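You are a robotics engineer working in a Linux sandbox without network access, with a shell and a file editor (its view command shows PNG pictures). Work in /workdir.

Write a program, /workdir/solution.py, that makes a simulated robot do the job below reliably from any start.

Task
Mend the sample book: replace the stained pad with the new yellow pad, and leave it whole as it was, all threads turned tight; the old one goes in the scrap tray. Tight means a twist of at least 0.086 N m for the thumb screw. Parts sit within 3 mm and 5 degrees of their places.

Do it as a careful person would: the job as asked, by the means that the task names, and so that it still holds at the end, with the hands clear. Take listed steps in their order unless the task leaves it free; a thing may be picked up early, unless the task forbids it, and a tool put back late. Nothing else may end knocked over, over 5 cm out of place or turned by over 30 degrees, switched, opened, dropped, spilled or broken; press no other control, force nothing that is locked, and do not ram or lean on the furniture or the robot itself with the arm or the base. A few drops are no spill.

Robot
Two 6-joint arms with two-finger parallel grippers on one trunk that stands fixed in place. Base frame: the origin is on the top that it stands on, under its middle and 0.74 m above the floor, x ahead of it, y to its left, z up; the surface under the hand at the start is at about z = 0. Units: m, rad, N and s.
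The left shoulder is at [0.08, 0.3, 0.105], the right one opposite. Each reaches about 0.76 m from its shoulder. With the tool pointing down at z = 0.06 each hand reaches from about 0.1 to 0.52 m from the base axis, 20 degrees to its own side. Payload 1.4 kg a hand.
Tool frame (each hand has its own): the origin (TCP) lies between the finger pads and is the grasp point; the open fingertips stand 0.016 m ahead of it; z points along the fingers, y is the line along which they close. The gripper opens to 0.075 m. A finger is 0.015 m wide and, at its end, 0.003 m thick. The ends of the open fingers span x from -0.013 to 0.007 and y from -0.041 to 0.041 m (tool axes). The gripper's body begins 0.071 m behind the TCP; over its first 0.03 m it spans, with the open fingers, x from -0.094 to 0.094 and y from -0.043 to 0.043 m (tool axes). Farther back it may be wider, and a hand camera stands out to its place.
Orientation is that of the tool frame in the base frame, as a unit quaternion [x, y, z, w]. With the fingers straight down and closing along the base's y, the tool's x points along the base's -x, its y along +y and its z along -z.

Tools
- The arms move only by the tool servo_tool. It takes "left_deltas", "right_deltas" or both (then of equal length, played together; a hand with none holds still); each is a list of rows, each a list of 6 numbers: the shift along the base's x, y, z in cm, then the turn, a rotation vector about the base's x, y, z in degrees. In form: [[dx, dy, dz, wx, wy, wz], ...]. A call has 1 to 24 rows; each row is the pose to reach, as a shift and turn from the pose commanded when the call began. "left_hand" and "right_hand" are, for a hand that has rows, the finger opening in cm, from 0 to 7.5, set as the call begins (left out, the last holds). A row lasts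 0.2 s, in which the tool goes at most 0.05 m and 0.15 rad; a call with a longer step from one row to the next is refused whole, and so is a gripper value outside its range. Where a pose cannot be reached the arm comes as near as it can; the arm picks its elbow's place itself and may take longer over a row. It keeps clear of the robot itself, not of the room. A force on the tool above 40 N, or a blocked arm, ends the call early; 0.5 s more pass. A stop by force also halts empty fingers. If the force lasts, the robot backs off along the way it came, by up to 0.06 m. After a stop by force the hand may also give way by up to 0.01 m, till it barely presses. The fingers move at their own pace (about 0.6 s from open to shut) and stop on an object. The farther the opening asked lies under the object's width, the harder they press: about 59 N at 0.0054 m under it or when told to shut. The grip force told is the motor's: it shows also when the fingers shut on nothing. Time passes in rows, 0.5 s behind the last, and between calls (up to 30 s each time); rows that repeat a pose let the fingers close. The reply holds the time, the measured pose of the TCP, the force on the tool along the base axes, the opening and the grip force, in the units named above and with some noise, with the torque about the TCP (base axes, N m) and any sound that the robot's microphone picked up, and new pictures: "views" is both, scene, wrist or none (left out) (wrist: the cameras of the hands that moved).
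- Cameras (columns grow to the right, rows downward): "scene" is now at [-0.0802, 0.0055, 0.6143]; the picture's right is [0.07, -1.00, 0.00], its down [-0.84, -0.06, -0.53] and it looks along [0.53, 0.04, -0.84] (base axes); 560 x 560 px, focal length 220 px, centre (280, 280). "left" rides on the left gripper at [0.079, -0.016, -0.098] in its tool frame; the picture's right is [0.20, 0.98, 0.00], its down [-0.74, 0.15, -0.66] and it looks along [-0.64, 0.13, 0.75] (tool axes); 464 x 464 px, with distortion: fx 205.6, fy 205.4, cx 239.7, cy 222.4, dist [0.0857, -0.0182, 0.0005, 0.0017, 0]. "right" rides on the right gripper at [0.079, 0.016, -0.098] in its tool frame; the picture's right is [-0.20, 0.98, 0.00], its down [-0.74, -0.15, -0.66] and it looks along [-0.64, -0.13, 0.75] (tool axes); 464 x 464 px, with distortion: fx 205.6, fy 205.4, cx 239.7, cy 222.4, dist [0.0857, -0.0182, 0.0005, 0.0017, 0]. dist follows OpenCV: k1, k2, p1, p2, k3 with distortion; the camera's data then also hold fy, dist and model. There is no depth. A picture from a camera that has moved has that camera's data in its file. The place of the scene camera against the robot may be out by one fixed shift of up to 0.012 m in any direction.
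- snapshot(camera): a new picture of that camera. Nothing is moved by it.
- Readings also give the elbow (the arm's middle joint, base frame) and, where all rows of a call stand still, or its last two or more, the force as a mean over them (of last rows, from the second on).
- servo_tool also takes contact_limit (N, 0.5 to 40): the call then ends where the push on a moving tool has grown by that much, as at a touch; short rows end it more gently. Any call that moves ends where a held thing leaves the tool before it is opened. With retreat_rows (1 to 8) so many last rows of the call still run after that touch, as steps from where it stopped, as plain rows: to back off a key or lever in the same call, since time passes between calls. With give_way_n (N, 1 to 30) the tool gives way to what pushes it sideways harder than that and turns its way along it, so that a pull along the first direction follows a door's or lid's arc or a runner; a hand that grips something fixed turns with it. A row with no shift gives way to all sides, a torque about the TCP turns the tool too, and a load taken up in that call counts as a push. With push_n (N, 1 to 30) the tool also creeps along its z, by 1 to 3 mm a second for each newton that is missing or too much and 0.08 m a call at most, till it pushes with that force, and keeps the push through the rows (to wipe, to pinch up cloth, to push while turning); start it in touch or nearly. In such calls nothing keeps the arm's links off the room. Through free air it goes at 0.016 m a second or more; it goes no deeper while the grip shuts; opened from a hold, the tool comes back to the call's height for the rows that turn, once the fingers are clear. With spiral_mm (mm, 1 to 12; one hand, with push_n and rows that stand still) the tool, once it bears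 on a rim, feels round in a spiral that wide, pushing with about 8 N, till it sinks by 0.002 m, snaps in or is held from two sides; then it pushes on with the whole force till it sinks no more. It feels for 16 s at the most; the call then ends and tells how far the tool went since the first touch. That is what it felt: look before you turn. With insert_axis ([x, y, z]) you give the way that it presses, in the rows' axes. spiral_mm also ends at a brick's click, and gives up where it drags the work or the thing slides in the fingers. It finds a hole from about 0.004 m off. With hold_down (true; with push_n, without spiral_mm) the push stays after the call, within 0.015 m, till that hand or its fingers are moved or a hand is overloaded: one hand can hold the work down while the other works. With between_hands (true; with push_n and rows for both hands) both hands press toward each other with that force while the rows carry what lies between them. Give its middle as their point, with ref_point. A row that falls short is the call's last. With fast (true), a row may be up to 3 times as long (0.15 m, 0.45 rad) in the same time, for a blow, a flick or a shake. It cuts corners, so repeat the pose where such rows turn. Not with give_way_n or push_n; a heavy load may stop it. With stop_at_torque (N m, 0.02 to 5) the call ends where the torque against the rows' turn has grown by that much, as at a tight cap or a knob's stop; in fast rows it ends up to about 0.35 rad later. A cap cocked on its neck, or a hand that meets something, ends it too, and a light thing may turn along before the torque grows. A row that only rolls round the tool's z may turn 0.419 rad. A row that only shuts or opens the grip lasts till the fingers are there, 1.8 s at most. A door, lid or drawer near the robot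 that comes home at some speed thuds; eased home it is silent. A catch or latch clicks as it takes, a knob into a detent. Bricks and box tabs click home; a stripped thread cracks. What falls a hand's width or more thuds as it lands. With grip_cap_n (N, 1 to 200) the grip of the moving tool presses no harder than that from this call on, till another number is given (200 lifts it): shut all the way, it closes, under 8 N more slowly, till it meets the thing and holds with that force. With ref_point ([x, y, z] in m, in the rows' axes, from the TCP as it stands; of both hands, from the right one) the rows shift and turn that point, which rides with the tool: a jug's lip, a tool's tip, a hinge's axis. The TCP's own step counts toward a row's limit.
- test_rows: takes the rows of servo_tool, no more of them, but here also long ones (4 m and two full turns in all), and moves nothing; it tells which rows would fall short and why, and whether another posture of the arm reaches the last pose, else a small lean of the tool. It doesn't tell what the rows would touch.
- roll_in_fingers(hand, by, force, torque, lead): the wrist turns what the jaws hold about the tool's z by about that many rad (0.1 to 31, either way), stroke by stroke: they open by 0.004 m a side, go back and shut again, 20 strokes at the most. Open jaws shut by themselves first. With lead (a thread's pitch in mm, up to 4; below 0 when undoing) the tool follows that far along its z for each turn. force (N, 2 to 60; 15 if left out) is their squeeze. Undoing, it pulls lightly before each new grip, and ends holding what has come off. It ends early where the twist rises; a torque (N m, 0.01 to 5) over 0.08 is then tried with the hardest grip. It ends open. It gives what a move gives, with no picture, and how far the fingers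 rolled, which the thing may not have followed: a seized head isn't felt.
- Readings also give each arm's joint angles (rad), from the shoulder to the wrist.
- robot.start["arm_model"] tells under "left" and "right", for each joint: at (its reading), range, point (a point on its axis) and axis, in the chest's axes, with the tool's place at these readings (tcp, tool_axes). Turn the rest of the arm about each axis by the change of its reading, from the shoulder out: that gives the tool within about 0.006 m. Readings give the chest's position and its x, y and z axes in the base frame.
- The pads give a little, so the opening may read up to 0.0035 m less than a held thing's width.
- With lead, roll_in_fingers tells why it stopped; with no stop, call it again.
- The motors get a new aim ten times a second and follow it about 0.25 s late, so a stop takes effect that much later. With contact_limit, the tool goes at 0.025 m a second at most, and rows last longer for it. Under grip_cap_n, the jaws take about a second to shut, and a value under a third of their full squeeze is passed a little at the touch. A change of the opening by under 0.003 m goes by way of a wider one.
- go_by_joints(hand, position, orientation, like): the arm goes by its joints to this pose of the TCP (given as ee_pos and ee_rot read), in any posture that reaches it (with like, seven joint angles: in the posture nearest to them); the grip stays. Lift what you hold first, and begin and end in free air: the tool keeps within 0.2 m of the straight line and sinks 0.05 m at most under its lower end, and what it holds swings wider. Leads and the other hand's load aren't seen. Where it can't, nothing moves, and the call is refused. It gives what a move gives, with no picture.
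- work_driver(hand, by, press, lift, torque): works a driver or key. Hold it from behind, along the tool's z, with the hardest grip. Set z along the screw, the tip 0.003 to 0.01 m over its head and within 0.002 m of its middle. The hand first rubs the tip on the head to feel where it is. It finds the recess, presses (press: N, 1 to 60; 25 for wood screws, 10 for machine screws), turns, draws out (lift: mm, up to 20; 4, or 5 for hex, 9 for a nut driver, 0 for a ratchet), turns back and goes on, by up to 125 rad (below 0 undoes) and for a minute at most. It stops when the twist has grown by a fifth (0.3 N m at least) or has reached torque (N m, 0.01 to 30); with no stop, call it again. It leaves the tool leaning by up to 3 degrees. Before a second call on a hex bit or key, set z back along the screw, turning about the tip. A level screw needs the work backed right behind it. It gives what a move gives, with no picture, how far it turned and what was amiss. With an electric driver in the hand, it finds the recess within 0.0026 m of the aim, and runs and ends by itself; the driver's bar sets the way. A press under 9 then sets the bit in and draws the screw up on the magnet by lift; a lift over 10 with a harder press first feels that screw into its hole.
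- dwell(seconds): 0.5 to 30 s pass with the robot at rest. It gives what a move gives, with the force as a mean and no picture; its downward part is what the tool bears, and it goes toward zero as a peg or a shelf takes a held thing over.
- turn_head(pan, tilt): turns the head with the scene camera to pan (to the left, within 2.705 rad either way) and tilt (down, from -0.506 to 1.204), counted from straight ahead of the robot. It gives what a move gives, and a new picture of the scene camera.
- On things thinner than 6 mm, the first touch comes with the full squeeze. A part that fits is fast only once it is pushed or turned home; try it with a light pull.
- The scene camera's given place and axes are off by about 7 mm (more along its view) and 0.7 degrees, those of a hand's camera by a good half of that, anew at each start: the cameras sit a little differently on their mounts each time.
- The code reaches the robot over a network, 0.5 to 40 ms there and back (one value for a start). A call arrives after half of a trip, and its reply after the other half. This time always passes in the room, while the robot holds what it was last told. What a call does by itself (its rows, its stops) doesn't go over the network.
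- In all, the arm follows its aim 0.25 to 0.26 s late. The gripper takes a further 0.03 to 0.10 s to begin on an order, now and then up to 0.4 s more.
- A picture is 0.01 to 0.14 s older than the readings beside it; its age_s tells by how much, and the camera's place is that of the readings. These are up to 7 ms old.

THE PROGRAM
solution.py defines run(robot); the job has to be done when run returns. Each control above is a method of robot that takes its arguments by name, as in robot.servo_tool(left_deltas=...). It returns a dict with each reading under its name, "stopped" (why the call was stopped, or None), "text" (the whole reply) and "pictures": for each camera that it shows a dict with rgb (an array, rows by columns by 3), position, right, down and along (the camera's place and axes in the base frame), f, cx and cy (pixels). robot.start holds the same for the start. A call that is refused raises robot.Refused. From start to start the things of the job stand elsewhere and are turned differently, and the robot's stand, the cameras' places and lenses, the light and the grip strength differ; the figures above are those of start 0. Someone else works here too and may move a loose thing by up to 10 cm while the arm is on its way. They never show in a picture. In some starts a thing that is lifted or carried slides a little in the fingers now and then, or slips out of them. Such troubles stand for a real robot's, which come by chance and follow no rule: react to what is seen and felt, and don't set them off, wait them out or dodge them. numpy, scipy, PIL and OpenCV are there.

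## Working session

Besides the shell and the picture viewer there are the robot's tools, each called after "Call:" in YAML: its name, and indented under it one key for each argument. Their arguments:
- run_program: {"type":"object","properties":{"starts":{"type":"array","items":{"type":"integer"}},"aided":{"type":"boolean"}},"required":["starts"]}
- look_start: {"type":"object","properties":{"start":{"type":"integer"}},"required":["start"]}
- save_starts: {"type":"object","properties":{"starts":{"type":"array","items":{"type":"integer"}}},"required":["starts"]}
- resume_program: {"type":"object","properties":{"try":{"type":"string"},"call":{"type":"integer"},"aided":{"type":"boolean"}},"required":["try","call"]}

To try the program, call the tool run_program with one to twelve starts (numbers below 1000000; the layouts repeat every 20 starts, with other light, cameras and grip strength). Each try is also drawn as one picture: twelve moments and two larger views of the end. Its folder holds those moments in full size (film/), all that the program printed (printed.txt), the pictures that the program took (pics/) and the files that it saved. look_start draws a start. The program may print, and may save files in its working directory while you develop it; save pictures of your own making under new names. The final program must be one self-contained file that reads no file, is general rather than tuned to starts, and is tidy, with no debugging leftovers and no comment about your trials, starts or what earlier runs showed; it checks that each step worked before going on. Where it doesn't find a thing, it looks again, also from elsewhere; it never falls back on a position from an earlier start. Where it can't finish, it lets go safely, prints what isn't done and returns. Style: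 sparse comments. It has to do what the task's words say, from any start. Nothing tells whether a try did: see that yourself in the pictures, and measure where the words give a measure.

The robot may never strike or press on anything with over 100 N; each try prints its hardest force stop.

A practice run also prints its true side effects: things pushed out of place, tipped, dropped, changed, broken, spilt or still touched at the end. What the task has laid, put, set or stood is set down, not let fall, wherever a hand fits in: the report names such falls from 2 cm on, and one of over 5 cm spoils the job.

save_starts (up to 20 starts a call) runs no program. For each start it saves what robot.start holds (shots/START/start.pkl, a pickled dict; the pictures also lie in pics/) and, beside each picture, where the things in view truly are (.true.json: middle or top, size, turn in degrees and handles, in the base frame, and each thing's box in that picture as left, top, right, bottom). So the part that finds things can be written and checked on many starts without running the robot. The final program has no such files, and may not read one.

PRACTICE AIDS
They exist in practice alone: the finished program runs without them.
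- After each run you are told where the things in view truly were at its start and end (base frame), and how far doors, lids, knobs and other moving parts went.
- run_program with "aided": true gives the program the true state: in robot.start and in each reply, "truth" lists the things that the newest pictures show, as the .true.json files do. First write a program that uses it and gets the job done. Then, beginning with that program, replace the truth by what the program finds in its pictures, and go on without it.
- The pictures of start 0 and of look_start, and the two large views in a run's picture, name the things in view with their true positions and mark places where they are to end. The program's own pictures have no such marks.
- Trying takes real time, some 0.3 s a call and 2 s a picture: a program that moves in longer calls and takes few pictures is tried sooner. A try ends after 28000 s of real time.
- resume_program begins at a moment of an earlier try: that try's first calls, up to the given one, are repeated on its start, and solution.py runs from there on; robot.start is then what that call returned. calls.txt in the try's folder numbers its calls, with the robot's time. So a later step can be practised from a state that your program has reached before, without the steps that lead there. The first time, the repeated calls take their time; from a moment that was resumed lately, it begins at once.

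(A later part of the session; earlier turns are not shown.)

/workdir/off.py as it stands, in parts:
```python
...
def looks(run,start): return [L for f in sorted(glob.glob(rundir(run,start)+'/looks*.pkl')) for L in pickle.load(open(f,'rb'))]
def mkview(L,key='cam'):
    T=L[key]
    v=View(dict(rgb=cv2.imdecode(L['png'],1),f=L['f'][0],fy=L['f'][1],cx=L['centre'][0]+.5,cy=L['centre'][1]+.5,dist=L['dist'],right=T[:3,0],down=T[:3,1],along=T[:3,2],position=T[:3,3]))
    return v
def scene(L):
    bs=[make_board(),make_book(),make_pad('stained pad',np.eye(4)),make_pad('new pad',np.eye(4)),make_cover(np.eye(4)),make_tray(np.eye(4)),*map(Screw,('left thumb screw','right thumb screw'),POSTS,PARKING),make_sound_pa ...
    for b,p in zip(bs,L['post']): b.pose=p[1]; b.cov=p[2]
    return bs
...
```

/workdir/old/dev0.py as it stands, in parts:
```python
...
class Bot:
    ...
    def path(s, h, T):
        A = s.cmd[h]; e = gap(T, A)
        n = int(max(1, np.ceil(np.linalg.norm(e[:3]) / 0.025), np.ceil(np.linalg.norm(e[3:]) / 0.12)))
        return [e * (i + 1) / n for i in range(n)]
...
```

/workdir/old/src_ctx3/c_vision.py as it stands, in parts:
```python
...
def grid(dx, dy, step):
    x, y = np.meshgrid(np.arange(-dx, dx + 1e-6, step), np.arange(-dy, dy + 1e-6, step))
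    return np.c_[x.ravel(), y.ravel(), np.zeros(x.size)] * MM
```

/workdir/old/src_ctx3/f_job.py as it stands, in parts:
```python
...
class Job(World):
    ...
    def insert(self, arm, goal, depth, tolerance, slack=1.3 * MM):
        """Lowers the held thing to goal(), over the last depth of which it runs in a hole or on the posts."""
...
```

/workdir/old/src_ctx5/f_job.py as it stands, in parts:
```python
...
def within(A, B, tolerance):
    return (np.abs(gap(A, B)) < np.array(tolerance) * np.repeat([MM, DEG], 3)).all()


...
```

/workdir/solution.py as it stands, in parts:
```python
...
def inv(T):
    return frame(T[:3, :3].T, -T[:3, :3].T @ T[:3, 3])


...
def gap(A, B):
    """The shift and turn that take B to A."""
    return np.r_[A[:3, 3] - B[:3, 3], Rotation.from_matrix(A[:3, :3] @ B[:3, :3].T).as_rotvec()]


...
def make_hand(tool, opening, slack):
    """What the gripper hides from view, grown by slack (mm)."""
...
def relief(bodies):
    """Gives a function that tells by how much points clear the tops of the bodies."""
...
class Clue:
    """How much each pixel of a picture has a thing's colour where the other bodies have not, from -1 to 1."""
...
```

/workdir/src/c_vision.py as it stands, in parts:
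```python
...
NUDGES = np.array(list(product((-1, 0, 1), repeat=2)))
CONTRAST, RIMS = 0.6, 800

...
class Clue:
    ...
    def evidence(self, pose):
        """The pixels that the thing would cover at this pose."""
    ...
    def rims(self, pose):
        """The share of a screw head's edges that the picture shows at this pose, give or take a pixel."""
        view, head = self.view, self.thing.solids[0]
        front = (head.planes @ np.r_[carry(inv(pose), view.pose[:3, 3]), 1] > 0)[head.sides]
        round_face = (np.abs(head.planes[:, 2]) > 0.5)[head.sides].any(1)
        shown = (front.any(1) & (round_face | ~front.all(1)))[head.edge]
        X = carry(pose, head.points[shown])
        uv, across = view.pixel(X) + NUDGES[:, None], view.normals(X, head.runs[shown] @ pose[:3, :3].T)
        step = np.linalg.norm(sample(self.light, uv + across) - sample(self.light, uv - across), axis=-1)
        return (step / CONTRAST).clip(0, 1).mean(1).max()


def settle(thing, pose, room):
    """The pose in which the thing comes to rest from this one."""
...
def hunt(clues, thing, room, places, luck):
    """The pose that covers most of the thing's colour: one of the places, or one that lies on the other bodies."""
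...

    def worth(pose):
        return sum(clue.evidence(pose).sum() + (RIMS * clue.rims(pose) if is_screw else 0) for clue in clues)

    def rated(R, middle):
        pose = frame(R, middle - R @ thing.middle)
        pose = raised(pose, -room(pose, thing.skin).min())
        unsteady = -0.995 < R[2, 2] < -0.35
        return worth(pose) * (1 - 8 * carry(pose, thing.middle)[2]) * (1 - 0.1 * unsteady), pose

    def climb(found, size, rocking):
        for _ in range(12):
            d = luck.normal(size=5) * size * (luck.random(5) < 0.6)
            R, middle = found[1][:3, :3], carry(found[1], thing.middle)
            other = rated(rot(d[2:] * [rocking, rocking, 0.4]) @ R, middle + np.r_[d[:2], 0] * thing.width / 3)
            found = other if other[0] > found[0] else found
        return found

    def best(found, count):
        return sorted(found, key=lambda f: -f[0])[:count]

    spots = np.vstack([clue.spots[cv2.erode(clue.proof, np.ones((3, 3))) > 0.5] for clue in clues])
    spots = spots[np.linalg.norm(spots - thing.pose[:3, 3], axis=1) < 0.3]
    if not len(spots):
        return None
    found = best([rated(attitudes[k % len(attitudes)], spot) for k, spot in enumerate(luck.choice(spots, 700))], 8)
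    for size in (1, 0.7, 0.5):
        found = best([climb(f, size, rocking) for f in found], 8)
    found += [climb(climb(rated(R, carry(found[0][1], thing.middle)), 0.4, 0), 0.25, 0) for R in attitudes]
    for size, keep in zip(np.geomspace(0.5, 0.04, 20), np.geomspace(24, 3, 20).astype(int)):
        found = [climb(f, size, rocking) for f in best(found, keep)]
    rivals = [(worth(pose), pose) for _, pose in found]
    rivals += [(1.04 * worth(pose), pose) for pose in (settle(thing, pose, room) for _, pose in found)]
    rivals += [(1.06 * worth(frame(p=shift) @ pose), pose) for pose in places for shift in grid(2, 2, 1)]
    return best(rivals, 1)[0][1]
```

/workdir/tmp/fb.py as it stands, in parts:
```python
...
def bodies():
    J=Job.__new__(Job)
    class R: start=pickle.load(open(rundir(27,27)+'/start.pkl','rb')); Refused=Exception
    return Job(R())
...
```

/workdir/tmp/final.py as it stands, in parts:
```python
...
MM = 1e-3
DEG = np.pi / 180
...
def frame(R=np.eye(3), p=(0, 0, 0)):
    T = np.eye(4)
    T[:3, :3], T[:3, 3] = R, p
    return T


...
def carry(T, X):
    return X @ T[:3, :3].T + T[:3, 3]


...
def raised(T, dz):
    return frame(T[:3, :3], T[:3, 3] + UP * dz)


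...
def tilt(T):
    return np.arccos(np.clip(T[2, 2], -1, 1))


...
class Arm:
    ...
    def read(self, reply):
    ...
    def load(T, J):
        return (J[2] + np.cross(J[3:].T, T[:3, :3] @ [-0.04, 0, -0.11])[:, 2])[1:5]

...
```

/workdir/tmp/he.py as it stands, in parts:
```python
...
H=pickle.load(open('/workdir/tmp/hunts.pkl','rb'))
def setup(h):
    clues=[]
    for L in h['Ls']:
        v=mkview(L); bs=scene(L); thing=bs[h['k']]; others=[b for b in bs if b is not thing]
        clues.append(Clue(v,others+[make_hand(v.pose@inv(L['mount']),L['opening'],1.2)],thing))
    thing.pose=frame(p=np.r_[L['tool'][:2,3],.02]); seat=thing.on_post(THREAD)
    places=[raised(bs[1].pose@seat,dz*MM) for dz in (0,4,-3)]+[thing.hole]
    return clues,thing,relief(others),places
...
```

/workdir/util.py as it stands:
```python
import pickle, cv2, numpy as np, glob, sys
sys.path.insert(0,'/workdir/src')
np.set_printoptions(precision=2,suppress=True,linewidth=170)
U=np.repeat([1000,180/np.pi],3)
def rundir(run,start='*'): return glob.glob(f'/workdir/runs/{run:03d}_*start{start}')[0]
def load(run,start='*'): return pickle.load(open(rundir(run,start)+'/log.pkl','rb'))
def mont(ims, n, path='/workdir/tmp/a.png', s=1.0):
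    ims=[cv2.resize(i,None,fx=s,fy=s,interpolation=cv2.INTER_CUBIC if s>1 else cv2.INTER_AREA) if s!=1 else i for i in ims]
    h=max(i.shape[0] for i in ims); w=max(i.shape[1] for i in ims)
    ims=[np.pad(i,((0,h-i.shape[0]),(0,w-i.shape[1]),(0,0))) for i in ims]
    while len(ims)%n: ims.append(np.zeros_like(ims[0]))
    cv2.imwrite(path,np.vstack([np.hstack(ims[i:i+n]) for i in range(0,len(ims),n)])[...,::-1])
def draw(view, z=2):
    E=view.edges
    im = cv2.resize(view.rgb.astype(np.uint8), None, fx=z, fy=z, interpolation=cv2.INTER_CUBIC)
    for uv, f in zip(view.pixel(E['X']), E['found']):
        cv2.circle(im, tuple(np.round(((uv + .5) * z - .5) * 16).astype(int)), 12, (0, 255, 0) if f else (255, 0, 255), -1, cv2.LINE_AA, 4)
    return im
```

```bash
cd /workdir; python - <<'E'
import re
p='src/c_vision.py'; s=open(p).read()
a=s.index('    def worth(pose):'); b=s.index('    def rated(R, middle):')
s=s[:a]+'''    def worth(pose):
        return sum(clue.evidence(pose).sum() for clue in clues)

    def merit(pose):
        return worth(pose) + RIMS * is_screw * sum(clue.rims(pose) for clue in clues)

'''+s[b:]
a=s.index('    found += [climb(climb(rated(R, carry(found[0][1]')
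s=s[:a]+'''    tried = [climb(climb(rated(R, carry(found[0][1], thing.middle)), 0.4, 0), 0.25, 0) for R in attitudes]
    kinds = [[f for f in found + tried if low <= f[1][2, 2] < high] for low, high in zip(TIPS, TIPS[1:])]
    for size, keep in zip(np.geomspace(0.5, 0.04, 20), np.geomspace(KEEP, 2, 20).round().astype(int)):
        kinds = [[climb(f, size, rocking) for f in best(kind, keep)] for kind in kinds]
    found = [pose for kind in kinds for _, pose in kind]
    rivals = [(merit(pose), pose) for pose in found]
    rivals += [(1.04 * merit(pose), pose) for pose in (settle(thing, pose, room) for pose in found)]
    rivals += [(1.06 * merit(frame(p=shift) @ pose), pose) for pose in places for shift in grid(2, 2, 1)]
    if DUMP is not None: DUMP.append([(w, worth(p), sum(clue.rims(p) for clue in clues), p) for w, p in rivals])  # dev
    return best(rivals, 1)[0][1]
'''
s=s.replace('CONTRAST, RIMS = 0.6, 800','CONTRAST, RIMS, KEEP, DUMP = 0.6, 800, 7, None\nTIPS = (-1.1, -0.9, 0.3, 0.8, 1.1)')
open(p,'w').write(s)
E
cat > tmp/he2.py <<'E'
import sys; sys.path.insert(0,'/workdir'); sys.path.insert(0,'/workdir/tmp')
from he import *
def two(i):
    h=H[i]; c_vision.DUMP=[]; t0=time.time()
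    hunt(*setup(h),np.random.default_rng(1))
    return [(w,c,r,np.linalg.norm((p@[0,0,.0025,1])[:3]*1000-h['true']),tilt(p)/DEG) for w,c,r,p in c_vision.DUMP[0]],time.time()-t0
if __name__=='__main__':
    with Pool() as p: out=p.map(two,range(len(H)),1)
    pickle.dump(out,open('/workdir/tmp/he2.pkl','wb'))
    print('s',np.mean([t for _,t in out]))
    bad=[]
    for i,(r,_) in enumerate(out):
        r=np.array(r); b=r[r[:,0].argmax()]
        if b[3]>2.5 or abs(b[4]-H[i]['tilt'])>15: bad.append(f'#{i}:{b[3]:.1f}/{b[4]:.0f}v{H[i]["tilt"]}')
    print(len(bad),bad)
E
time python tmp/he2.py
```

```text
s 8.430626784247913
5 ['#8:4.0/180v49', '#16:2.8/25v0', '#23:3.3/52v48', '#25:3.3/180v49', '#54:9.1/52v111']
real	6m9.130s
user	11m20.462s
sys	0m28.918s
```

```bash
cd /workdir; cat > tmp/he3.py <<'E'
import pickle, numpy as np
H=pickle.load(open('/workdir/tmp/hunts.pkl','rb')); out=pickle.load(open('/workdir/tmp/he2.pkl','rb'))
for lam in (0,100,200,300,400,500,600,800,1200,1600):
    bad=[]
    for i,(r,_) in enumerate(out):
        r=np.array(r); n=(len(r)-100)//2
        f=np.r_[np.ones(n),1.04*np.ones(n),1.06*np.ones(100)]
        b=r[(f*(r[:,1]+lam*r[:,2])).argmax()]
        # places: error column is that of the unshifted place
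        if b[3]>2.5 or abs(b[4]-H[i]['tilt'])>15: bad.append(f'#{i}:{b[3]:.1f}/{b[4]:.0f}v{H[i]["tilt"]}')
    print(lam,len(bad),bad)
for i in (8,16,23,25,54):
    r=np.array(out[i][0]); n=(len(r)-100)//2
    print(i,H[i]['tilt'],H[i]['true']); print(np.round(r[:2*n],2)); print(np.round(r[2*n::25],2))
E
python tmp/he3.py
```

```text
0 9 ['#15:6.0/52v0', '#16:2.7/22v0', '#22:4.9/52v0', '#23:5.8/52v48', '#25:4.0/52v49', '#45:5.5/52v0', '#54:9.1/52v111', '#72:4.4/52v49', '#84:6.3/52v0']
100 5 ['#15:6.0/52v0', '#16:2.8/25v0', '#23:3.3/52v48', '#25:4.0/52v49', '#54:9.1/52v111']
200 4 ['#16:2.8/25v0', '#23:3.3/52v48', '#25:4.0/52v49', '#54:9.1/52v111']
300 4 ['#16:2.8/25v0', '#23:3.3/52v48', '#25:4.5/175v49', '#54:9.1/52v111']
400 4 ['#16:2.8/25v0', '#23:3.3/52v48', '#25:3.3/180v49', '#54:9.1/52v111']
500 4 ['#16:2.8/25v0', '#23:3.3/52v48', '#25:3.3/180v49', '#54:9.1/52v111']
600 4 ['#16:2.8/25v0', '#23:3.3/52v48', '#25:3.3/180v49', '#54:9.1/52v111']
800 5 ['#8:4.0/180v49', '#16:2.8/25v0', '#23:3.3/52v48', '#25:3.3/180v49', '#54:9.1/52v111']
1200 6 ['#8:4.0/180v49', '#16:2.8/25v0', '#23:4.6/180v48', '#25:3.3/180v49', '#53:4.0/180v49', '#54:9.1/52v111']
1600 6 ['#8:4.0/180v49', '#16:2.8/25v0', '#23:4.6/180v48', '#25:3.3/180v49', '#53:4.0/180v49', '#54:9.1/52v111']
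8 49 [  74 -137   20]
[[3.16376e+03 9.85640e+02 2.72000e+00 4.73000e+00 1.74960e+02]
 [2.99581e+03 1.06936e+03 2.41000e+00 1.90000e+00 6.35200e+01]
 [2.97378e+03 1.06765e+03 2.38000e+00 1.78000e+00 6.25700e+01]
 [3.00913e+03 1.07330e+03 2.42000e+00 1.74000e+00 6.22700e+01]
 [2.88677e+03 1.06597e+03 2.28000e+00 1.81000e+00 6.57600e+01]
 [2.90599e+03 1.06995e+03 2.30000e+00 1.87000e+00 6.44000e+01]
 [2.92355e+03 1.06733e+03 2.32000e+00 1.74000e+00 6.22600e+01]
 [3.18404e+03 9.51260e+02 2.64000e+00 3.96000e+00 1.80000e+02]
 [3.16088e+03 1.01556e+03 2.53000e+00 1.02000e+00 5.20100e+01]
 [3.17138e+03 1.03286e+03 2.52000e+00 7.90000e-01 5.20400e+01]
 [3.16608e+03 1.01177e+03 2.54000e+00 8.80000e-01 5.20400e+01]
 [3.14076e+03 9.99610e+02 2.53000e+00 5.90000e-01 5.20400e+01]
 [3.15212e+03 1.01636e+03 2.52000e+00 7.50000e-01 5.19700e+01]
 [3.12900e+03 1.01702e+03 2.49000e+00 9.50000e-01 5.20600e+01]]
[[-1.71616e+03 -1.84780e+03  4.80000e-01  1.05660e+02  0.00000e+00]
 [-1.72986e+03 -1.93706e+03  4.20000e-01  1.07000e+02  0.00000e+00]
 [-1.70002e+03 -1.79380e+03  4.60000e-01  1.04740e+02  0.00000e+00]
 [-2.41809e+03 -2.69700e+03  5.30000e-01  1.18770e+02  0.00000e+00]]
16 0 [  66 -126   23]
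[[2.98504e+03 1.28348e+03 2.13000e+00 5.85000e+00 1.30240e+02]
 [3.44083e+03 1.38615e+03 2.57000e+00 4.47000e+00 2.95500e+01]
 [2.99242e+03 1.27037e+03 2.15000e+00 4.46000e+00 1.09850e+02]
 [3.44354e+03 1.41153e+03 2.54000e+00 2.83000e+00 2.31400e+01]
 [3.47898e+03 1.40196e+03 2.60000e+00 3.29000e+00 2.32500e+01]
 [3.53348e+03 1.41642e+03 2.65000e+00 2.81000e+00 2.45400e+01]
 [3.48513e+03 1.41910e+03 2.58000e+00 2.67000e+00 2.20800e+01]
 [2.94469e+03 9.27080e+02 2.38000e+00 2.68000e+00 1.73500e+02]
 [3.22884e+03 1.20207e+03 2.38000e+00 6.74000e+00 5.20600e+01]
 [2.79168e+03 1.07810e+03 2.01000e+00 3.80000e+00 9.00000e+01]
 [2.91024e+03 1.11433e+03 2.10000e+00 5.55000e+00 5.20600e+01]
 [3.25997e+03 1.19831e+03 2.42000e+00 6.22000e+00 5.19700e+01]
 [3.01256e+03 1.12884e+03 2.21000e+00 5.56000e+00 5.20100e+01]
 [2.89320e+03 1.09764e+03 2.11000e+00 5.60000e+00 5.20600e+01]]
[[-3.15419e+03 -3.60725e+03  5.80000e-01  9.37600e+01  0.00000e+00]
 [-3.50397e+03 -3.89661e+03  5.90000e-01  9.51400e+01  0.00000e+00]
 [-3.01597e+03 -3.43929e+03  6.70000e-01  9.28200e+01  0.00000e+00]
 [-8.91810e+02 -1.47974e+03  8.30000e-01  1.11140e+02  0.00000e+00]]
23 48 [-73 -45  20]
[[3.38917e+03 1.31386e+03 2.59000e+00 5.58000e+00 1.74320e+02]
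 [3.22810e+03 1.40788e+03 2.28000e+00 2.86000e+00 6.66100e+01]
 [3.13099e+03 1.40241e+03 2.16000e+00 3.58000e+00 7.16100e+01]
 [3.24106e+03 1.41131e+03 2.29000e+00 2.55000e+00 6.65500e+01]
 [3.26841e+03 1.40893e+03 2.32000e+00 3.70000e+00 6.04500e+01]
 [3.23269e+03 1.37795e+03 2.32000e+00 5.72000e+00 5.19700e+01]
 [3.20432e+03 1.35989e+03 2.31000e+00 3.41000e+00 5.20900e+01]
 [3.39881e+03 1.22165e+03 2.56000e+00 4.55000e+00 1.80000e+02]
 [2.81214e+03 1.24290e+03 1.83000e+00 3.78000e+00 9.00000e+01]
 [2.82411e+03 1.24483e+03 1.84000e+00 4.03000e+00 9.00000e+01]
 [2.78977e+03 1.25005e+03 1.79000e+00 3.47000e+00 9.00000e+01]
 [3.44049e+03 1.36730e+03 2.43000e+00 3.34000e+00 5.20400e+01]
 [3.35179e+03 1.36838e+03 2.32000e+00 5.84000e+00 5.20600e+01]
 [3.33336e+03 1.34620e+03 2.32000e+00 3.25000e+00 5.20600e+01]]
[[-1.46708e+03 -2.02123e+03  9.70000e-01  9.40600e+01  0.00000e+00]
 [-1.49824e+03 -2.15925e+03  9.50000e-01  9.55600e+01  0.00000e+00]
 [-1.53676e+03 -1.98171e+03  8.30000e-01  9.30200e+01  0.00000e+00]
 [-3.54500e+01 -5.49000e+02  7.60000e-01  1.84320e+02  0.00000e+00]]
25 49 [-76 -46  20]
[[3.37850e+03 1.24874e+03 2.66000e+00 4.53000e+00 1.74520e+02]
 [3.35545e+03 1.24085e+03 2.64000e+00 4.25000e+00 1.75210e+02]
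 [3.17929e+03 1.34435e+03 2.29000e+00 2.44000e+00 6.88100e+01]
 [3.18808e+03 1.34442e+03 2.30000e+00 2.12000e+00 6.91700e+01]
 [3.17967e+03 1.34258e+03 2.30000e+00 2.21000e+00 6.94100e+01]
 [3.18668e+03 1.34262e+03 2.31000e+00 2.16000e+00 6.94500e+01]
 [3.17868e+03 1.34233e+03 2.30000e+00 2.09000e+00 7.00700e+01]
 [3.05620e+03 1.30894e+03 2.18000e+00 3.92000e+00 5.38200e+01]
 [3.39876e+03 1.17415e+03 2.62000e+00 3.47000e+00 1.80000e+02]
 [3.40549e+03 1.17915e+03 2.62000e+00 3.31000e+00 1.80000e+02]
 [2.82089e+03 1.19860e+03 1.89000e+00 3.42000e+00 9.00000e+01]
 [2.88615e+03 1.21244e+03 1.95000e+00 3.14000e+00 9.00000e+01]
 [2.86850e+03 1.20695e+03 1.94000e+00 3.21000e+00 9.00000e+01]
 [2.85987e+03 1.20174e+03 1.94000e+00 3.14000e+00 9.00000e+01]
 [2.89972e+03 1.21924e+03 1.96000e+00 3.04000e+00 9.00000e+01]
 [3.18942e+03 1.29811e+03 2.21000e+00 4.03000e+00 5.20400e+01]]
[[-1.40956e+03 -1.96245e+03  9.60000e-01  9.69700e+01  0.00000e+00]
 [-1.43971e+03 -2.08959e+03  9.70000e-01  9.84300e+01  0.00000e+00]
 [-1.43102e+03 -1.90485e+03  8.30000e-01  9.59700e+01  0.00000e+00]
 [-2.22780e+02 -7.77000e+02  9.10000e-01  1.87410e+02  0.00000e+00]]
54 111 [35 45 26]
[[ 2.10286e+03  7.26860e+02  1.72000e+00  6.93000e+00  1.74420e+02]
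 [ 2.41329e+03  7.95340e+02  2.02000e+00  5.79000e+00  1.03670e+02]
 [ 2.30844e+03  7.94950e+02  1.89000e+00  8.53000e+00  6.57500e+01]
 [ 2.38545e+03  8.21330e+02  1.96000e+00  1.07200e+01  5.53700e+01]
 [ 2.37854e+03  8.19470e+02  1.95000e+00  1.06900e+01  5.64500e+01]
 [ 2.40694e+03  8.00100e+02  2.01000e+00  9.12000e+00  5.26100e+01]
 [ 2.27607e+03  7.67830e+02  1.89000e+00  6.01000e+00  4.46800e+01]
 [ 2.04916e+03  6.76790e+02  1.62000e+00  7.72000e+00  1.80000e+02]
 [ 2.40668e+03  7.36570e+02  1.97000e+00  6.60000e+00  9.00000e+01]
 [ 2.47711e+03  7.92940e+02  1.99000e+00  8.89000e+00  5.09800e+01]
 [-2.91850e+02 -9.97900e+02  9.00000e-01  1.96300e+01  3.31400e+01]
 [-2.38470e+02 -9.62870e+02  9.20000e-01  1.92100e+01  3.14100e+01]
 [ 2.48892e+03  7.95540e+02  2.00000e+00  9.07000e+00  5.20600e+01]
 [ 2.21253e+03  7.21920e+02  1.76000e+00  6.72000e+00  5.20600e+01]]
[[-1.27180e+03 -1.77566e+03  8.30000e-01  3.55100e+01  0.00000e+00]
 [-1.33271e+03 -1.83868e+03  1.00000e+00  3.87100e+01  0.00000e+00]
 [-1.26984e+03 -1.77860e+03  7.60000e-01  3.32200e+01  0.00000e+00]
 [-3.43630e+02 -8.97360e+02  5.90000e-01  7.78900e+01  0.00000e+00]]
```

```bash
cd /workdir; python - <<'E'
p='src/c_vision.py'; s=open(p).read()
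s=s.replace('CONTRAST, RIMS, KEEP, DUMP = 0.6, 800, 7, None\nTIPS = (-1.1, -0.9, 0.3, 0.8, 1.1)',
 'TIPS = (-1.1, -0.9, 0.3, 0.8, 1.1)      # cosines of the tilt that part upside down, lying, leaning and standing')
s=s.replace("(step / CONTRAST).clip(0, 1)","(step / 0.6).clip(0, 1)")
s=s.replace("        return worth(pose) + RIMS * is_screw * sum(clue.rims(pose) for clue in clues)\n",
            "        return worth(pose) + (200 * sum(clue.rims(pose) for clue in clues) if is_screw else 0)\n")
s=s.replace("np.geomspace(KEEP, 2, 20).round().astype(int)","np.geomspace(7 if is_screw else 23, 2, 20).round().astype(int)")
s=''.join(l for l in s.splitlines(True) if 'DUMP' not in l)
s=s.replace("""    for size, keep in zip(np.geomspace(0.5, 0.04, 20), np.geomspace(7 if is_screw else 23, 2, 20).round().astype(int)):
        kinds = [[climb(f, size, rocking) for f in best(kind, keep)] for kind in kinds]
""","""    for size, keep in zip(np.geomspace(0.5, 0.04, 20), np.geomspace(7 if is_screw else 23, 2, 20)):
        kinds = [[climb(f, size, rocking) for f in best(kind, round(keep))] for kind in kinds]
""")
open(p,'w').write(s)
E
sed -n '/^def hunt/,$p' src/c_vision.py; sed -n 296,460p src/f_job.py
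```

```text
def hunt(clues, thing, room, places, luck):
    """The pose that covers most of the thing's colour: one of the places, or one that lies on the other bodies."""
    is_screw = isinstance(thing, Screw)
    if is_screw:
        rocking, attitudes = 0.4, [(0, 180), (0, 0), *product(range(0, 360, 20), (25, 51, 90))]
    else:
        rocking, attitudes = 0.2, product(range(-70, 71, 10), (0,))
    attitudes = [rot(UP * yaw * DEG) @ rot([0, tip * DEG, 0]) for yaw, tip in attitudes]

    def worth(pose):
        return sum(clue.evidence(pose).sum() for clue in clues)

    def merit(pose):
        return worth(pose) + (200 * sum(clue.rims(pose) for clue in clues) if is_screw else 0)

    def rated(R, middle):
        pose = frame(R, middle - R @ thing.middle)
        pose = raised(pose, -room(pose, thing.skin).min())
        unsteady = -0.995 < R[2, 2] < -0.35
        return worth(pose) * (1 - 8 * carry(pose, thing.middle)[2]) * (1 - 0.1 * unsteady), pose

    def climb(found, size, rocking):
        for _ in range(12):
            d = luck.normal(size=5) * size * (luck.random(5) < 0.6)
            R, middle = found[1][:3, :3], carry(found[1], thing.middle)
            other = rated(rot(d[2:] * [rocking, rocking, 0.4]) @ R, middle + np.r_[d[:2], 0] * thing.width / 3)
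            found = other if other[0] > found[0] else found
        return found

    def best(found, count):
        return sorted(found, key=lambda f: -f[0])[:count]

    spots = np.vstack([clue.spots[cv2.erode(clue.proof, np.ones((3, 3))) > 0.5] for clue in clues])
    spots = spots[np.linalg.norm(spots - thing.pose[:3, 3], axis=1) < 0.3]
    if not len(spots):
        return None
    found = best([rated(attitudes[k % len(attitudes)], spot) for k, spot in enumerate(luck.choice(spots, 700))], 8)
    for size in (1, 0.7, 0.5):
        found = best([climb(f, size, rocking) for f in found], 8)
    tried = [climb(climb(rated(R, carry(found[0][1], thing.middle)), 0.4, 0), 0.25, 0) for R in attitudes]
    kinds = [[f for f in found + tried if low <= f[1][2, 2] < high] for low, high in zip(TIPS, TIPS[1:])]
    for size, keep in zip(np.geomspace(0.5, 0.04, 20), np.geomspace(7 if is_screw else 23, 2, 20)):
        kinds = [[climb(f, size, rocking) for f in best(kind, round(keep))] for kind in kinds]
    found = [pose for kind in kinds for _, pose in kind]
    rivals = [(merit(pose), pose) for pose in found]
    rivals += [(1.04 * merit(pose), pose) for pose in (settle(thing, pose, room) for pose in found)]
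    rivals += [(1.06 * merit(frame(p=shift) @ pose), pose) for pose in places for shift in grid(2, 2, 1)]
    return best(rivals, 1)[0][1]
            arm.rise(pull, slack=0.4 * MM)
            pulled += arm.tool[2, 3] - before
            follows = lift_of_book() - level
            self.debug(f'lifted {pulled * 1000:.1f} {level * 1000:.1f} follows {follows * 1000:.1f}', screw, book)
            if pulled > 3.1 * MM and follows < 0.17 * pulled:
                return False
            if follows > 1.6 * MM:
                break
        arm.press(arm.tool[2, 3] - start + MM)
        self.let_go(arm)
        self.seat(screw, seat)
        return True

    def unscrew(self, screw):
        """Turns the screw out, and returns the arm that holds it."""
        arm, low, high = self.arm_for(screw)
        self.use(arm)
        # the strokes without a test end short of the thread's end, so the screw is never left loose in the post
        safe = 2 * np.pi * (THREAD - screw.turns) - 30 * DEG
        count = int(np.ceil(safe / (high - low)))
        for _ in range(count):
            self.regrip(arm, screw, low)
            self.turn(arm, screw, low, safe / count)
        for _ in range(int(2 * np.pi * (THREAD + 1) / (high - low))):
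            self.regrip(arm, screw, low, (0.6, 0.6, 1.5, 1.5, 1.5, 4))
            self.turn(arm, screw, low, high - low)
            self.look(arm)
            self.hold(arm, screw)
            if not self.is_fast(arm, screw, screw.seat):
                return arm
        raise Trouble(f'the {screw.name} would not come out')

    def parking_grip(self, arm, screw, grip):
        """The tool that holds a screw, gripped so, as upright in its hole as the reach allows; None if it cannot."""
        room, hand, mouth = relief(self.known(screw)), hand_points(screw.width, 0.04), screw.hole[:3, 3]
        bearing, slant, options = arm.bearing(mouth), np.arctan2(-grip[0, 2], -grip[2, 2]), []
        leans = {np.clip(slant, -limit, limit) for limit in np.array([36, 28, 20]) * DEG}
        for outward, lean, yaw in product(range(0, 13, 2), leans, [*range(60, 111, 10), *range(-110, -59, 10)]):
            R = rot(rot(UP * bearing) @ [0, -outward * DEG, 0]) @ pointing(bearing + yaw * DEG, lean)
            tool = frame(R, mouth - R @ grip[:3, 3])
            if tilt(tool @ grip) < 15 * DEG and room(tool, hand).min() > 0:
                margin = arm.margin(raised(tool, (SHANK + 5) * MM))
                cost = tilt(tool @ grip) / DEG - 10 * min(margin, 0.3) + 3 * (yaw < 0) + 25 * arm.stretch(tool)
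                options.append((cost, tool, margin))
        return (cheapest(options, lambda tool, margin: margin > 0.08) or [None])[0]

    def convey(self, arm, above):
        """Carries the held screw between its post and the block, to the pose above."""
        screw, height = arm.held, CARRY + SHANK * MM
        arm.rise(min(height - screw.pose[2, 3], 12 * MM))
        R = max(screw.pose, above, key=lambda pose: pose[0, 3])[:3, :3]
        way = frame(R, (screw.pose[:3, 3] + above[:3, 3]) / 2 * [1, 1, 0] + UP * height)
        arm.glide(way @ inv(arm.grip), 0.015)
        arm.glide(above @ inv(arm.grip), 0.01)

    def park(self, arm, from_post):
        """Stands the held screw in its hole of the block, or else lays it down for a better grip."""
        screw = arm.held
        tool = self.parking_grip(arm, screw, arm.grip)
        if tool is None:
            return self.lay_down(arm)
        R = (tool @ arm.grip)[:3, :3]
        goal = frame(R, screw.hole[:3, 3] + R @ UP * SHANK * MM * 0.7 * [1, 1, 0])
        if from_post:
            self.convey(arm, raised(goal, (SHANK + 6) * MM))
        else:
            self.travel(arm, raised(goal, (SHANK + 7) * MM) @ inv(arm.grip))
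        for aim in 1.5 * AIMS[:9]:
            left = self.offer(arm, lambda: goal, SHANK * MM, (0.5, 0.5, 1.5, 3, 3, 10), aim)
            if left < 4 * MM:
                break
            # the touch on the block tells how low the screw hangs in the fingers
            arm.grip = inv(arm.tool) @ raised(screw.pose, 0.7 * (SHANK * MM - left))
        else:
            return self.lay_down(arm)
        self.let_go(arm)
        screw.pose = screw.hole
        arm.rise(15 * MM)
        shown = self.shows(self.look(arm, {screw: ASKEW}), screw)
        self.debug('parked', screw, screw.hole)
        if not shown or not within(screw.pose, screw.hole, (4, 4, 3.5, 12, 12, 180)):
            self.lose(screw, 'does not stand in the block')
        screw.pose = at(*screw.pose[:2, 3] / MM, BLOCK_TOP)

    def lay_down(self, arm):
        """Lays the held screw on its side in a free place, where the arm that turns it can grip it well."""
        screw, options, taker = arm.held, [], self.arm_for(arm.held)[0]
        room, hand = relief(self.known(screw)), hand_points(arm.opening, arm.opening + 12 * MM)
        for spot in (at(x, y, BOARD_TOP) for x, y in CLEARINGS):
            if room(spot, grid(28, 28, 2)).min() < -MM:
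                continue
            bearing = taker.bearing(spot[:3, 3])
            strain = 40 * taker.stretch(frame(pointing(bearing), spot[:3, 3] + UP * HOLD))
            for yaw, lean in product(range(-100, 101, 20), range(-30, 37, 6)):
                tool = frame(pointing(arm.bearing(spot[:3, 3]) + yaw * DEG, lean * DEG), spot[:3, 3])
                tool = raised(tool, -room(tool @ arm.grip, screw.skin).min())
                pose, drop = tool @ arm.grip, max(MM - room(tool, hand).min(), 0)
                cost = (abs(tilt(pose) / DEG - 51) + 30 * abs(pose[:2, 2] @ [np.cos(bearing), np.sin(bearing)])
                        + 4 * drop / MM + 50 * np.linalg.norm(pose[:3, 3] - screw.pose[:3, 3]) + strain)
                options.append((cost, raised(tool, drop)))
        best = cheapest(options, lambda tool: arm.reaches(tool, raised(tool, 30 * MM)))
        if not best:
            raise Trouble(f'there is no place to lay the {screw.name} down')
        self.travel(arm, raised(best[0], 12 * MM))
        self.look(arm)
        arm.glide(raised(best[0], -MM), 0.003)
        self.let_go(arm, 12 * MM)
        screw.lost = True
        arm.rise(20 * MM)

    def pick_up(self, screw):
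        """Grips a screw that lies about, as nearly from the top of its head as can be, and returns the arm."""
        room, axis, middle = relief(self.known(screw)), screw.pose[:3, 2], carry(screw.pose, screw.middle)
        hands = {opening: hand_points(screw.width, opening) for opening in (0.04, 0.034, 0.029)}
        options, taker = [], self.arm_for(screw)[0]
        for yaw, lean in product(np.arctan2(axis[1], axis[0]) + np.arange(24) * 15 * DEG, range(-32, 39, 4)):
            R = pointing(yaw, lean * DEG)
            _, skew, along = np.abs(axis @ R) * [1, 1, np.sign(-axis @ R[:, 2])]
            if skew > 0.3 and lean % 8:
                continue
            base = np.arccos(along.clip(-1, 1)) / DEG + 100 * skew + (200 + 2 * abs(lean)) * (skew > 0.3)
            for up, aside in product(range(9), (-1.5, 2)):
                tool = frame(R, middle + (UP * up - R @ [aside, 0, 11]) * MM)
                cost = base + 3 * up + 150 * (up > 6) + 60 * (aside > 0)
                options += [(cost + (0.04 - opening) / MM + 40 * (arm is not taker), arm, tool, opening)
                            for arm, opening in product(self.arms, hands) if skew < 0.3 or opening > 0.03]
        best = cheapest(options, lambda arm, tool, opening: room(tool, hands[opening]).min() > 0.5 * MM
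                        and arm.reaches(tool, raised(tool, 25 * MM)))
        if not best:
            self.lose(screw, 'lies where the fingers cannot get at it')
        arm, tool, opening = best
        offset = tool[:3, 3] - middle

        def grip():
            return frame(tool[:3, :3], carry(screw.pose, screw.middle) + offset)

        self.travel(self.use(arm), raised(tool, 25 * MM), opening=opening)
        self.look(arm, {screw: SHIFTED})
        arm.glide(raised(grip(), 2 * MM), 0.005)
        self.close_on(arm, screw, grip, (0.7, 0.7, 0.8, 2, 2, 3))
        self.look(arm)
        self.hold(arm, screw)
        self.debug(f'picked up, slant {np.arctan2(-arm.grip[0, 2], -arm.grip[2, 2]) / DEG:.0f} skew {arm.grip[1, 2]:.2f}', screw, np.eye(4))
        arm.rise(20 * MM)
        return arm

    def take_out(self, screw):
        """Brings the screw a step nearer to standing in the block, and tells whether it stands there."""
        def parked():
            return not screw.lost and not screw.holder and within(screw.pose, screw.hole, (4, 4, 1, 1, 1, 180))

        self.locate(screw)
        self.mind_book()
        if screw.holder:
            self.park(self.unscrew(screw), True)
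        elif not parked():
            self.park(self.pick_up(screw), False)
        return parked()

    def start(self, screw):
        """Takes the screw from the block to its post, and tells whether its thread has taken."""
        if not self.take_out(screw):
            return False
        self.sight_posts([screw.post])
        arm, _, high = self.arm_for(screw)
```

```bash
cd /workdir; python - <<'E'
p='src/f_job.py'; s=open(p).read()
s=s.replace("not within(screw.pose, screw.hole, (4, 4, 3.5, 12, 12, 180))","not within(screw.pose, raised(screw.hole, -0.5 * MM), (4, 4, 2.8, 12, 12, 180))")
open(p,'w').write(s)
p='src/c_vision.py'; s=open(p).read()
s=s.replace('''"""The pose that covers most of the thing's colour: one of the places, or one that lies on the other bodies."""''',
'''"""The pose that suits the thing's colour and edges best: one of the places, or one on the other bodies."""''')
open(p,'w').write(s)
E
python - <<'E'
import pickle,collections
H=pickle.load(open('/workdir/tmp/hunts.pkl','rb'))
print(collections.Counter(h['k'] for h in H)); print(H[0].keys())
E
cd /workdir; ls; ls tries 2>/dev/null | tail -30; grep -l "hunts.pkl" tmp/*.py; cat off.py
```

```text
Counter({7: 48, 6: 39})
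dict_keys(['run', 'start', 'n', 'k', 'Ls', 'true', 'tilt', 'est', 'etilt'])
__pycache__
build.py
dev.py
flow.py
off.py
old
pics
replay.py
runs
shots
solution.py
src
start0
stub.py
tmp
util.py
tmp/hd.py
tmp/he.py
tmp/he3.py
"""offline tools on recorded looks"""
import sys; sys.path.insert(0,'/workdir')
from util import *
from f_job import *
def looks(run,start): return [L for f in sorted(glob.glob(rundir(run,start)+'/looks*.pkl')) for L in pickle.load(open(f,'rb'))]
def mkview(L,key='cam'):
    T=L[key]
    v=View(dict(rgb=cv2.imdecode(L['png'],1),f=L['f'][0],fy=L['f'][1],cx=L['centre'][0]+.5,cy=L['centre'][1]+.5,dist=L['dist'],right=T[:3,0],down=T[:3,1],along=T[:3,2],position=T[:3,3]))
    return v
def scene(L):
    bs=[make_board(),make_book(),make_pad('stained pad',np.eye(4)),make_pad('new pad',np.eye(4)),make_cover(np.eye(4)),make_tray(np.eye(4)),*map(Screw,('left thumb screw','right thumb screw'),POSTS,PARKING),make_sound_pads()]
    for b,p in zip(bs,L['post']): b.pose=p[1]; b.cov=p[2]
    return bs
def wire(v,bodies,X,half,z,col=(0,255,255)):
    c=v.pixel(np.array(X)*MM); x0,y0=(c-half).astype(int)
    im=cv2.warpAffine(v.rgb,np.array([[1/z,0,x0+.5/z-.5],[0,1/z,y0+.5/z-.5]]),(2*half*z,2*half*z),flags=cv2.INTER_CUBIC|cv2.WARP_INVERSE_MAP).clip(0,255).astype(np.uint8)
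    for b in bodies:
        eye=carry(inv(b.pose),v.pose[:3,3])
        for s in b.solids:
            front=(s.planes[:,:3]@eye+s.planes[:,3]>0)[s.sides].any(1)
            for e in s.ends[front]:
                n=int(np.linalg.norm(e[1]-e[0])/.0015)+2
                if n>200: continue
                P=v.pixel(carry(b.pose,np.linspace(e[0],e[1],n)))
                for p in ((P-[x0,y0]+.5)*z-.5):
                    if 0<=p[0]<im.shape[1] and 0<=p[1]<im.shape[0]: cv2.circle(im,tuple(np.round(p*16).astype(int)),12,col,-1,cv2.LINE_AA,4)
    return im
def refit(L,stages=NEAR):
    """repeats a look from its result, with the recorded covariances"""
    v=mkview(L); bs=scene(L); hand=make_hand(v.pose@inv(L['mount']),L['opening'],1.2)
    held=[b for b in bs if b.name==L['held']]
    fit(v,L['cov']+1e-10*np.eye(6),bs+[hand],bs,[hand]+held,0,stages)
    return v,bs,hand
def picfile(run,start,n):
    """the picture that call n took"""
    fs=sorted((f for f in glob.glob(rundir(run,start)+'/pics/*.png') if not f.split('/')[-1].startswith('000')),key=lambda f:int(f.split('/')[-1].split('_')[0]))
    calls=[c[0] for c in load(run,start) if c[1] in ('snapshot','turn_head')]
    return fs[calls.index(n)]
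import json
def picview(run,start,n):
    f=picfile(run,start,n); j=json.load(open(f[:-4]+'.json')); j['rgb']=cv2.imread(f)[...,::-1].copy(); return View(j)
```

```bash
cd /workdir; cat > tmp/hp.py <<'E'
import sys; sys.path.insert(0,'/workdir'); sys.path.insert(0,'/workdir/tmp')
from he import *
def two(job):
    i,k=job; h=H[i]; clues=[]; t0=time.time()
    for L in h['Ls']:
        v=mkview(L); bs=scene(L); thing=bs[k]; others=[b for b in bs if b is not thing]
        clues.append(Clue(v,others+[make_hand(v.pose@inv(L['mount']),L['opening'],1.2)],thing))
    true=thing.pose
    if np.linalg.norm(true[:2,3]-L['tool'][:2,3])>.1 or np.linalg.norm(true[:2,3])<.03: return None
    pose=hunt(clues,thing,relief(others),[bs[1].pose@raised(np.eye(4),.035)],np.random.default_rng(1))
    if pose is None: return i,k,None
    ev=np.concatenate([c.evidence(pose) for c in clues])
    g=gap(true,pose); return i,k,np.round(g[:3]*1000,1),np.round(g[3:]/DEG,1),round(ev.sum()),np.count_nonzero(ev),round(time.time()-t0,1)
if __name__=='__main__':
    with Pool() as p:
        for r in p.map(two,[(i,k) for i in range(0,len(H),4) for k in (3,4)],1):
            if r: print(*r)
E
time python tmp/hp.py; python build.py solution.py
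```

```text
1833 lines []
real	1m28.154s
user	2m45.943s
sys	0m7.365s
```

```bash
cd /workdir; python - <<'E'
import pickle,numpy as np
H=pickle.load(open('/workdir/tmp/hunts.pkl','rb'))
for i,h in enumerate(H):
    L=h['Ls'][-1]
    d=[np.linalg.norm(L['post'][k][1][:2,3]-L['tool'][:2,3]) for k in (2,3,4)]
    c=[np.linalg.norm(L['post'][k][1][:2,3]) for k in (2,3,4)]
    m=[(k+2,round(d[k],3)) for k in range(3) if d[k]<.13 and c[k]>.03]
    if m: print(i,m,end='; ')
E
```

```text
(no output)
```

```bash
cd /workdir; ls runs | tail -20; cat > tmp/hp.py <<'E'
import sys; sys.path.insert(0,'/workdir'); sys.path.insert(0,'/workdir/tmp')
from off import *
import time
from multiprocessing import Pool
def two(job):
    start,k=job; clues=[]; t0=time.time()
    Ls=[L for L in looks('034',start) if not L['held'] and np.linalg.norm(L['post'][k][1][:2,3]-L['tool'][:2,3])<.06 and np.linalg.norm(L['post'][k][1][:2,3])>.05 and L['opening']>.07][:2]
    if not Ls: return start,k,'none'
    for L in Ls:
        v=mkview(L); bs=scene(L); thing=bs[k]; others=[b for b in bs if b is not thing]
        clues.append(Clue(v,others+[make_hand(v.pose@inv(L['mount']),L['opening'],1.2)],thing))
    true=thing.pose
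    pose=hunt(clues,thing,relief(others),[bs[1].pose@raised(np.eye(4),.035)],np.random.default_rng(1))
    if pose is None: return start,k,None
    ev=np.concatenate([c.evidence(pose) for c in clues])
    g=gap(true,pose); return start,k,len(Ls),np.round(g[:3]*1000,1),np.round(g[3:]/DEG,1),round(ev.sum()),np.count_nonzero(ev),round(time.time()-t0,1)
if __name__=='__main__':
    starts=[int(d.split('start')[1]) for d in sorted(glob.glob('runs/034_start*')) if os.path.isdir(d)][:3]
    with Pool() as p:
        for r in p.map(two,[(s,k) for s in starts for k in (3,4)],1): print(*r)
E
time python tmp/hp.py
```

```text
034_start252
034_start253
034_start254
034_start256
034_start257
035_start300
035_start301
035_start303
035_start304
035_start305
035_start307
035_start309
035_start310
035_start311
035_start315
035_start317
035_start318
036_start304
037_start304
038_start304Traceback (most recent call last):
  File "/workdir/tmp/hp.py", line 18, in <module>
    starts=[int(d.split('start')[1]) for d in sorted(glob.glob('runs/034_start*')) if os.path.isdir(d)][:3]
                                                                                      ^^
NameError: name 'os' is not defined. Did you forget to import 'os'?

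real	0m0.585s
user	0m0.695s
sys	0m0.082s
```

```bash
cd /workdir; sed -i 's/^import time/import time, os/' tmp/hp.py; time python tmp/hp.py
```

```text
multiprocessing.pool.RemoteTraceback: 
"""
Traceback (most recent call last):
  File "/workdir/tmp/hp.py", line 7, in two
    Ls=[L for L in looks('034',start) if not L['held'] and np.linalg.norm(L['post'][k][1][:2,3]-L['tool'][:2,3])<.06 and np.linalg.norm(L['post'][k][1][:2,3])>.05 and L['opening']>.07][:2]
                   ~~~~~^^^^^^^^^^^^^
  File "/workdir/off.py", line 5, in looks
    def looks(run,start): return [L for f in sorted(glob.glob(rundir(run,start)+'/looks*.pkl')) for L in pickle.load(open(f,'rb'))]
                                                              ~~~~~~^^^^^^^^^^^
  File "/workdir/util.py", line 5, in rundir
    def rundir(run,start='*'): return glob.glob(f'/workdir/runs/{run:03d}_*start{start}')[0]
                                                                ^^^^^^^^^
ValueError: Unknown format code 'd' for object of type 'str'
"""

The above exception was the direct cause of the following exception:

Traceback (most recent call last):
  File "/workdir/tmp/hp.py", line 20, in <module>
    for r in p.map(two,[(s,k) for s in starts for k in (3,4)],1): print(*r)
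             ~~~~~^^^^^^^^^^^^^^^^^^^^^^^^^^^^^^^^^^^^^^^^^^^^^^
ValueError: Unknown format code 'd' for object of type 'str'

real	0m0.607s
user	0m0.746s
sys	0m0.074s
```

```bash
cd /workdir; sed -i "s/looks('034',start)/looks(34,start)/" tmp/hp.py; time python tmp/hp.py
```

```text
101 3 2 [-0.9 -1.2  0.2] [ 0.   0.  -0.6] 35621 40536 6.5
101 4 2 [-0.2 -0.1  0.2] [ 0.  0. -0.] 31664 38055 6.6
202 3 2 [-0.3 -0.3  0.2] [ 0.  -0.  -0.2] 46417 51004 6.2
202 4 2 [-0.1 -0.1  0.2] [0. 0. 0.] 45160 50186 6.6
210 3 2 [-0.8 -1.   0.2] [-0.  -0.  -0.7] 36905 37967 5.9
210 4 2 [ 0.1 -0.2  0.2] [0.  0.  0.2] 33810 37015 5.6
real	0m19.408s
user	0m35.795s
sys	0m1.200s
```

```bash
cd /workdir; python build.py solution.py && cp solution.py old/final_039.py && rm -rf old/src_039 && cp -r src old/src_039; python -c "import ast;ast.parse(open('solution.py').read())"; grep -n "debug\|self.save\|# dev\|open(\|pickle\|truth" solution.py
```

```text
1833 lines []
1803:    def lower_and_open(self, arm):
```

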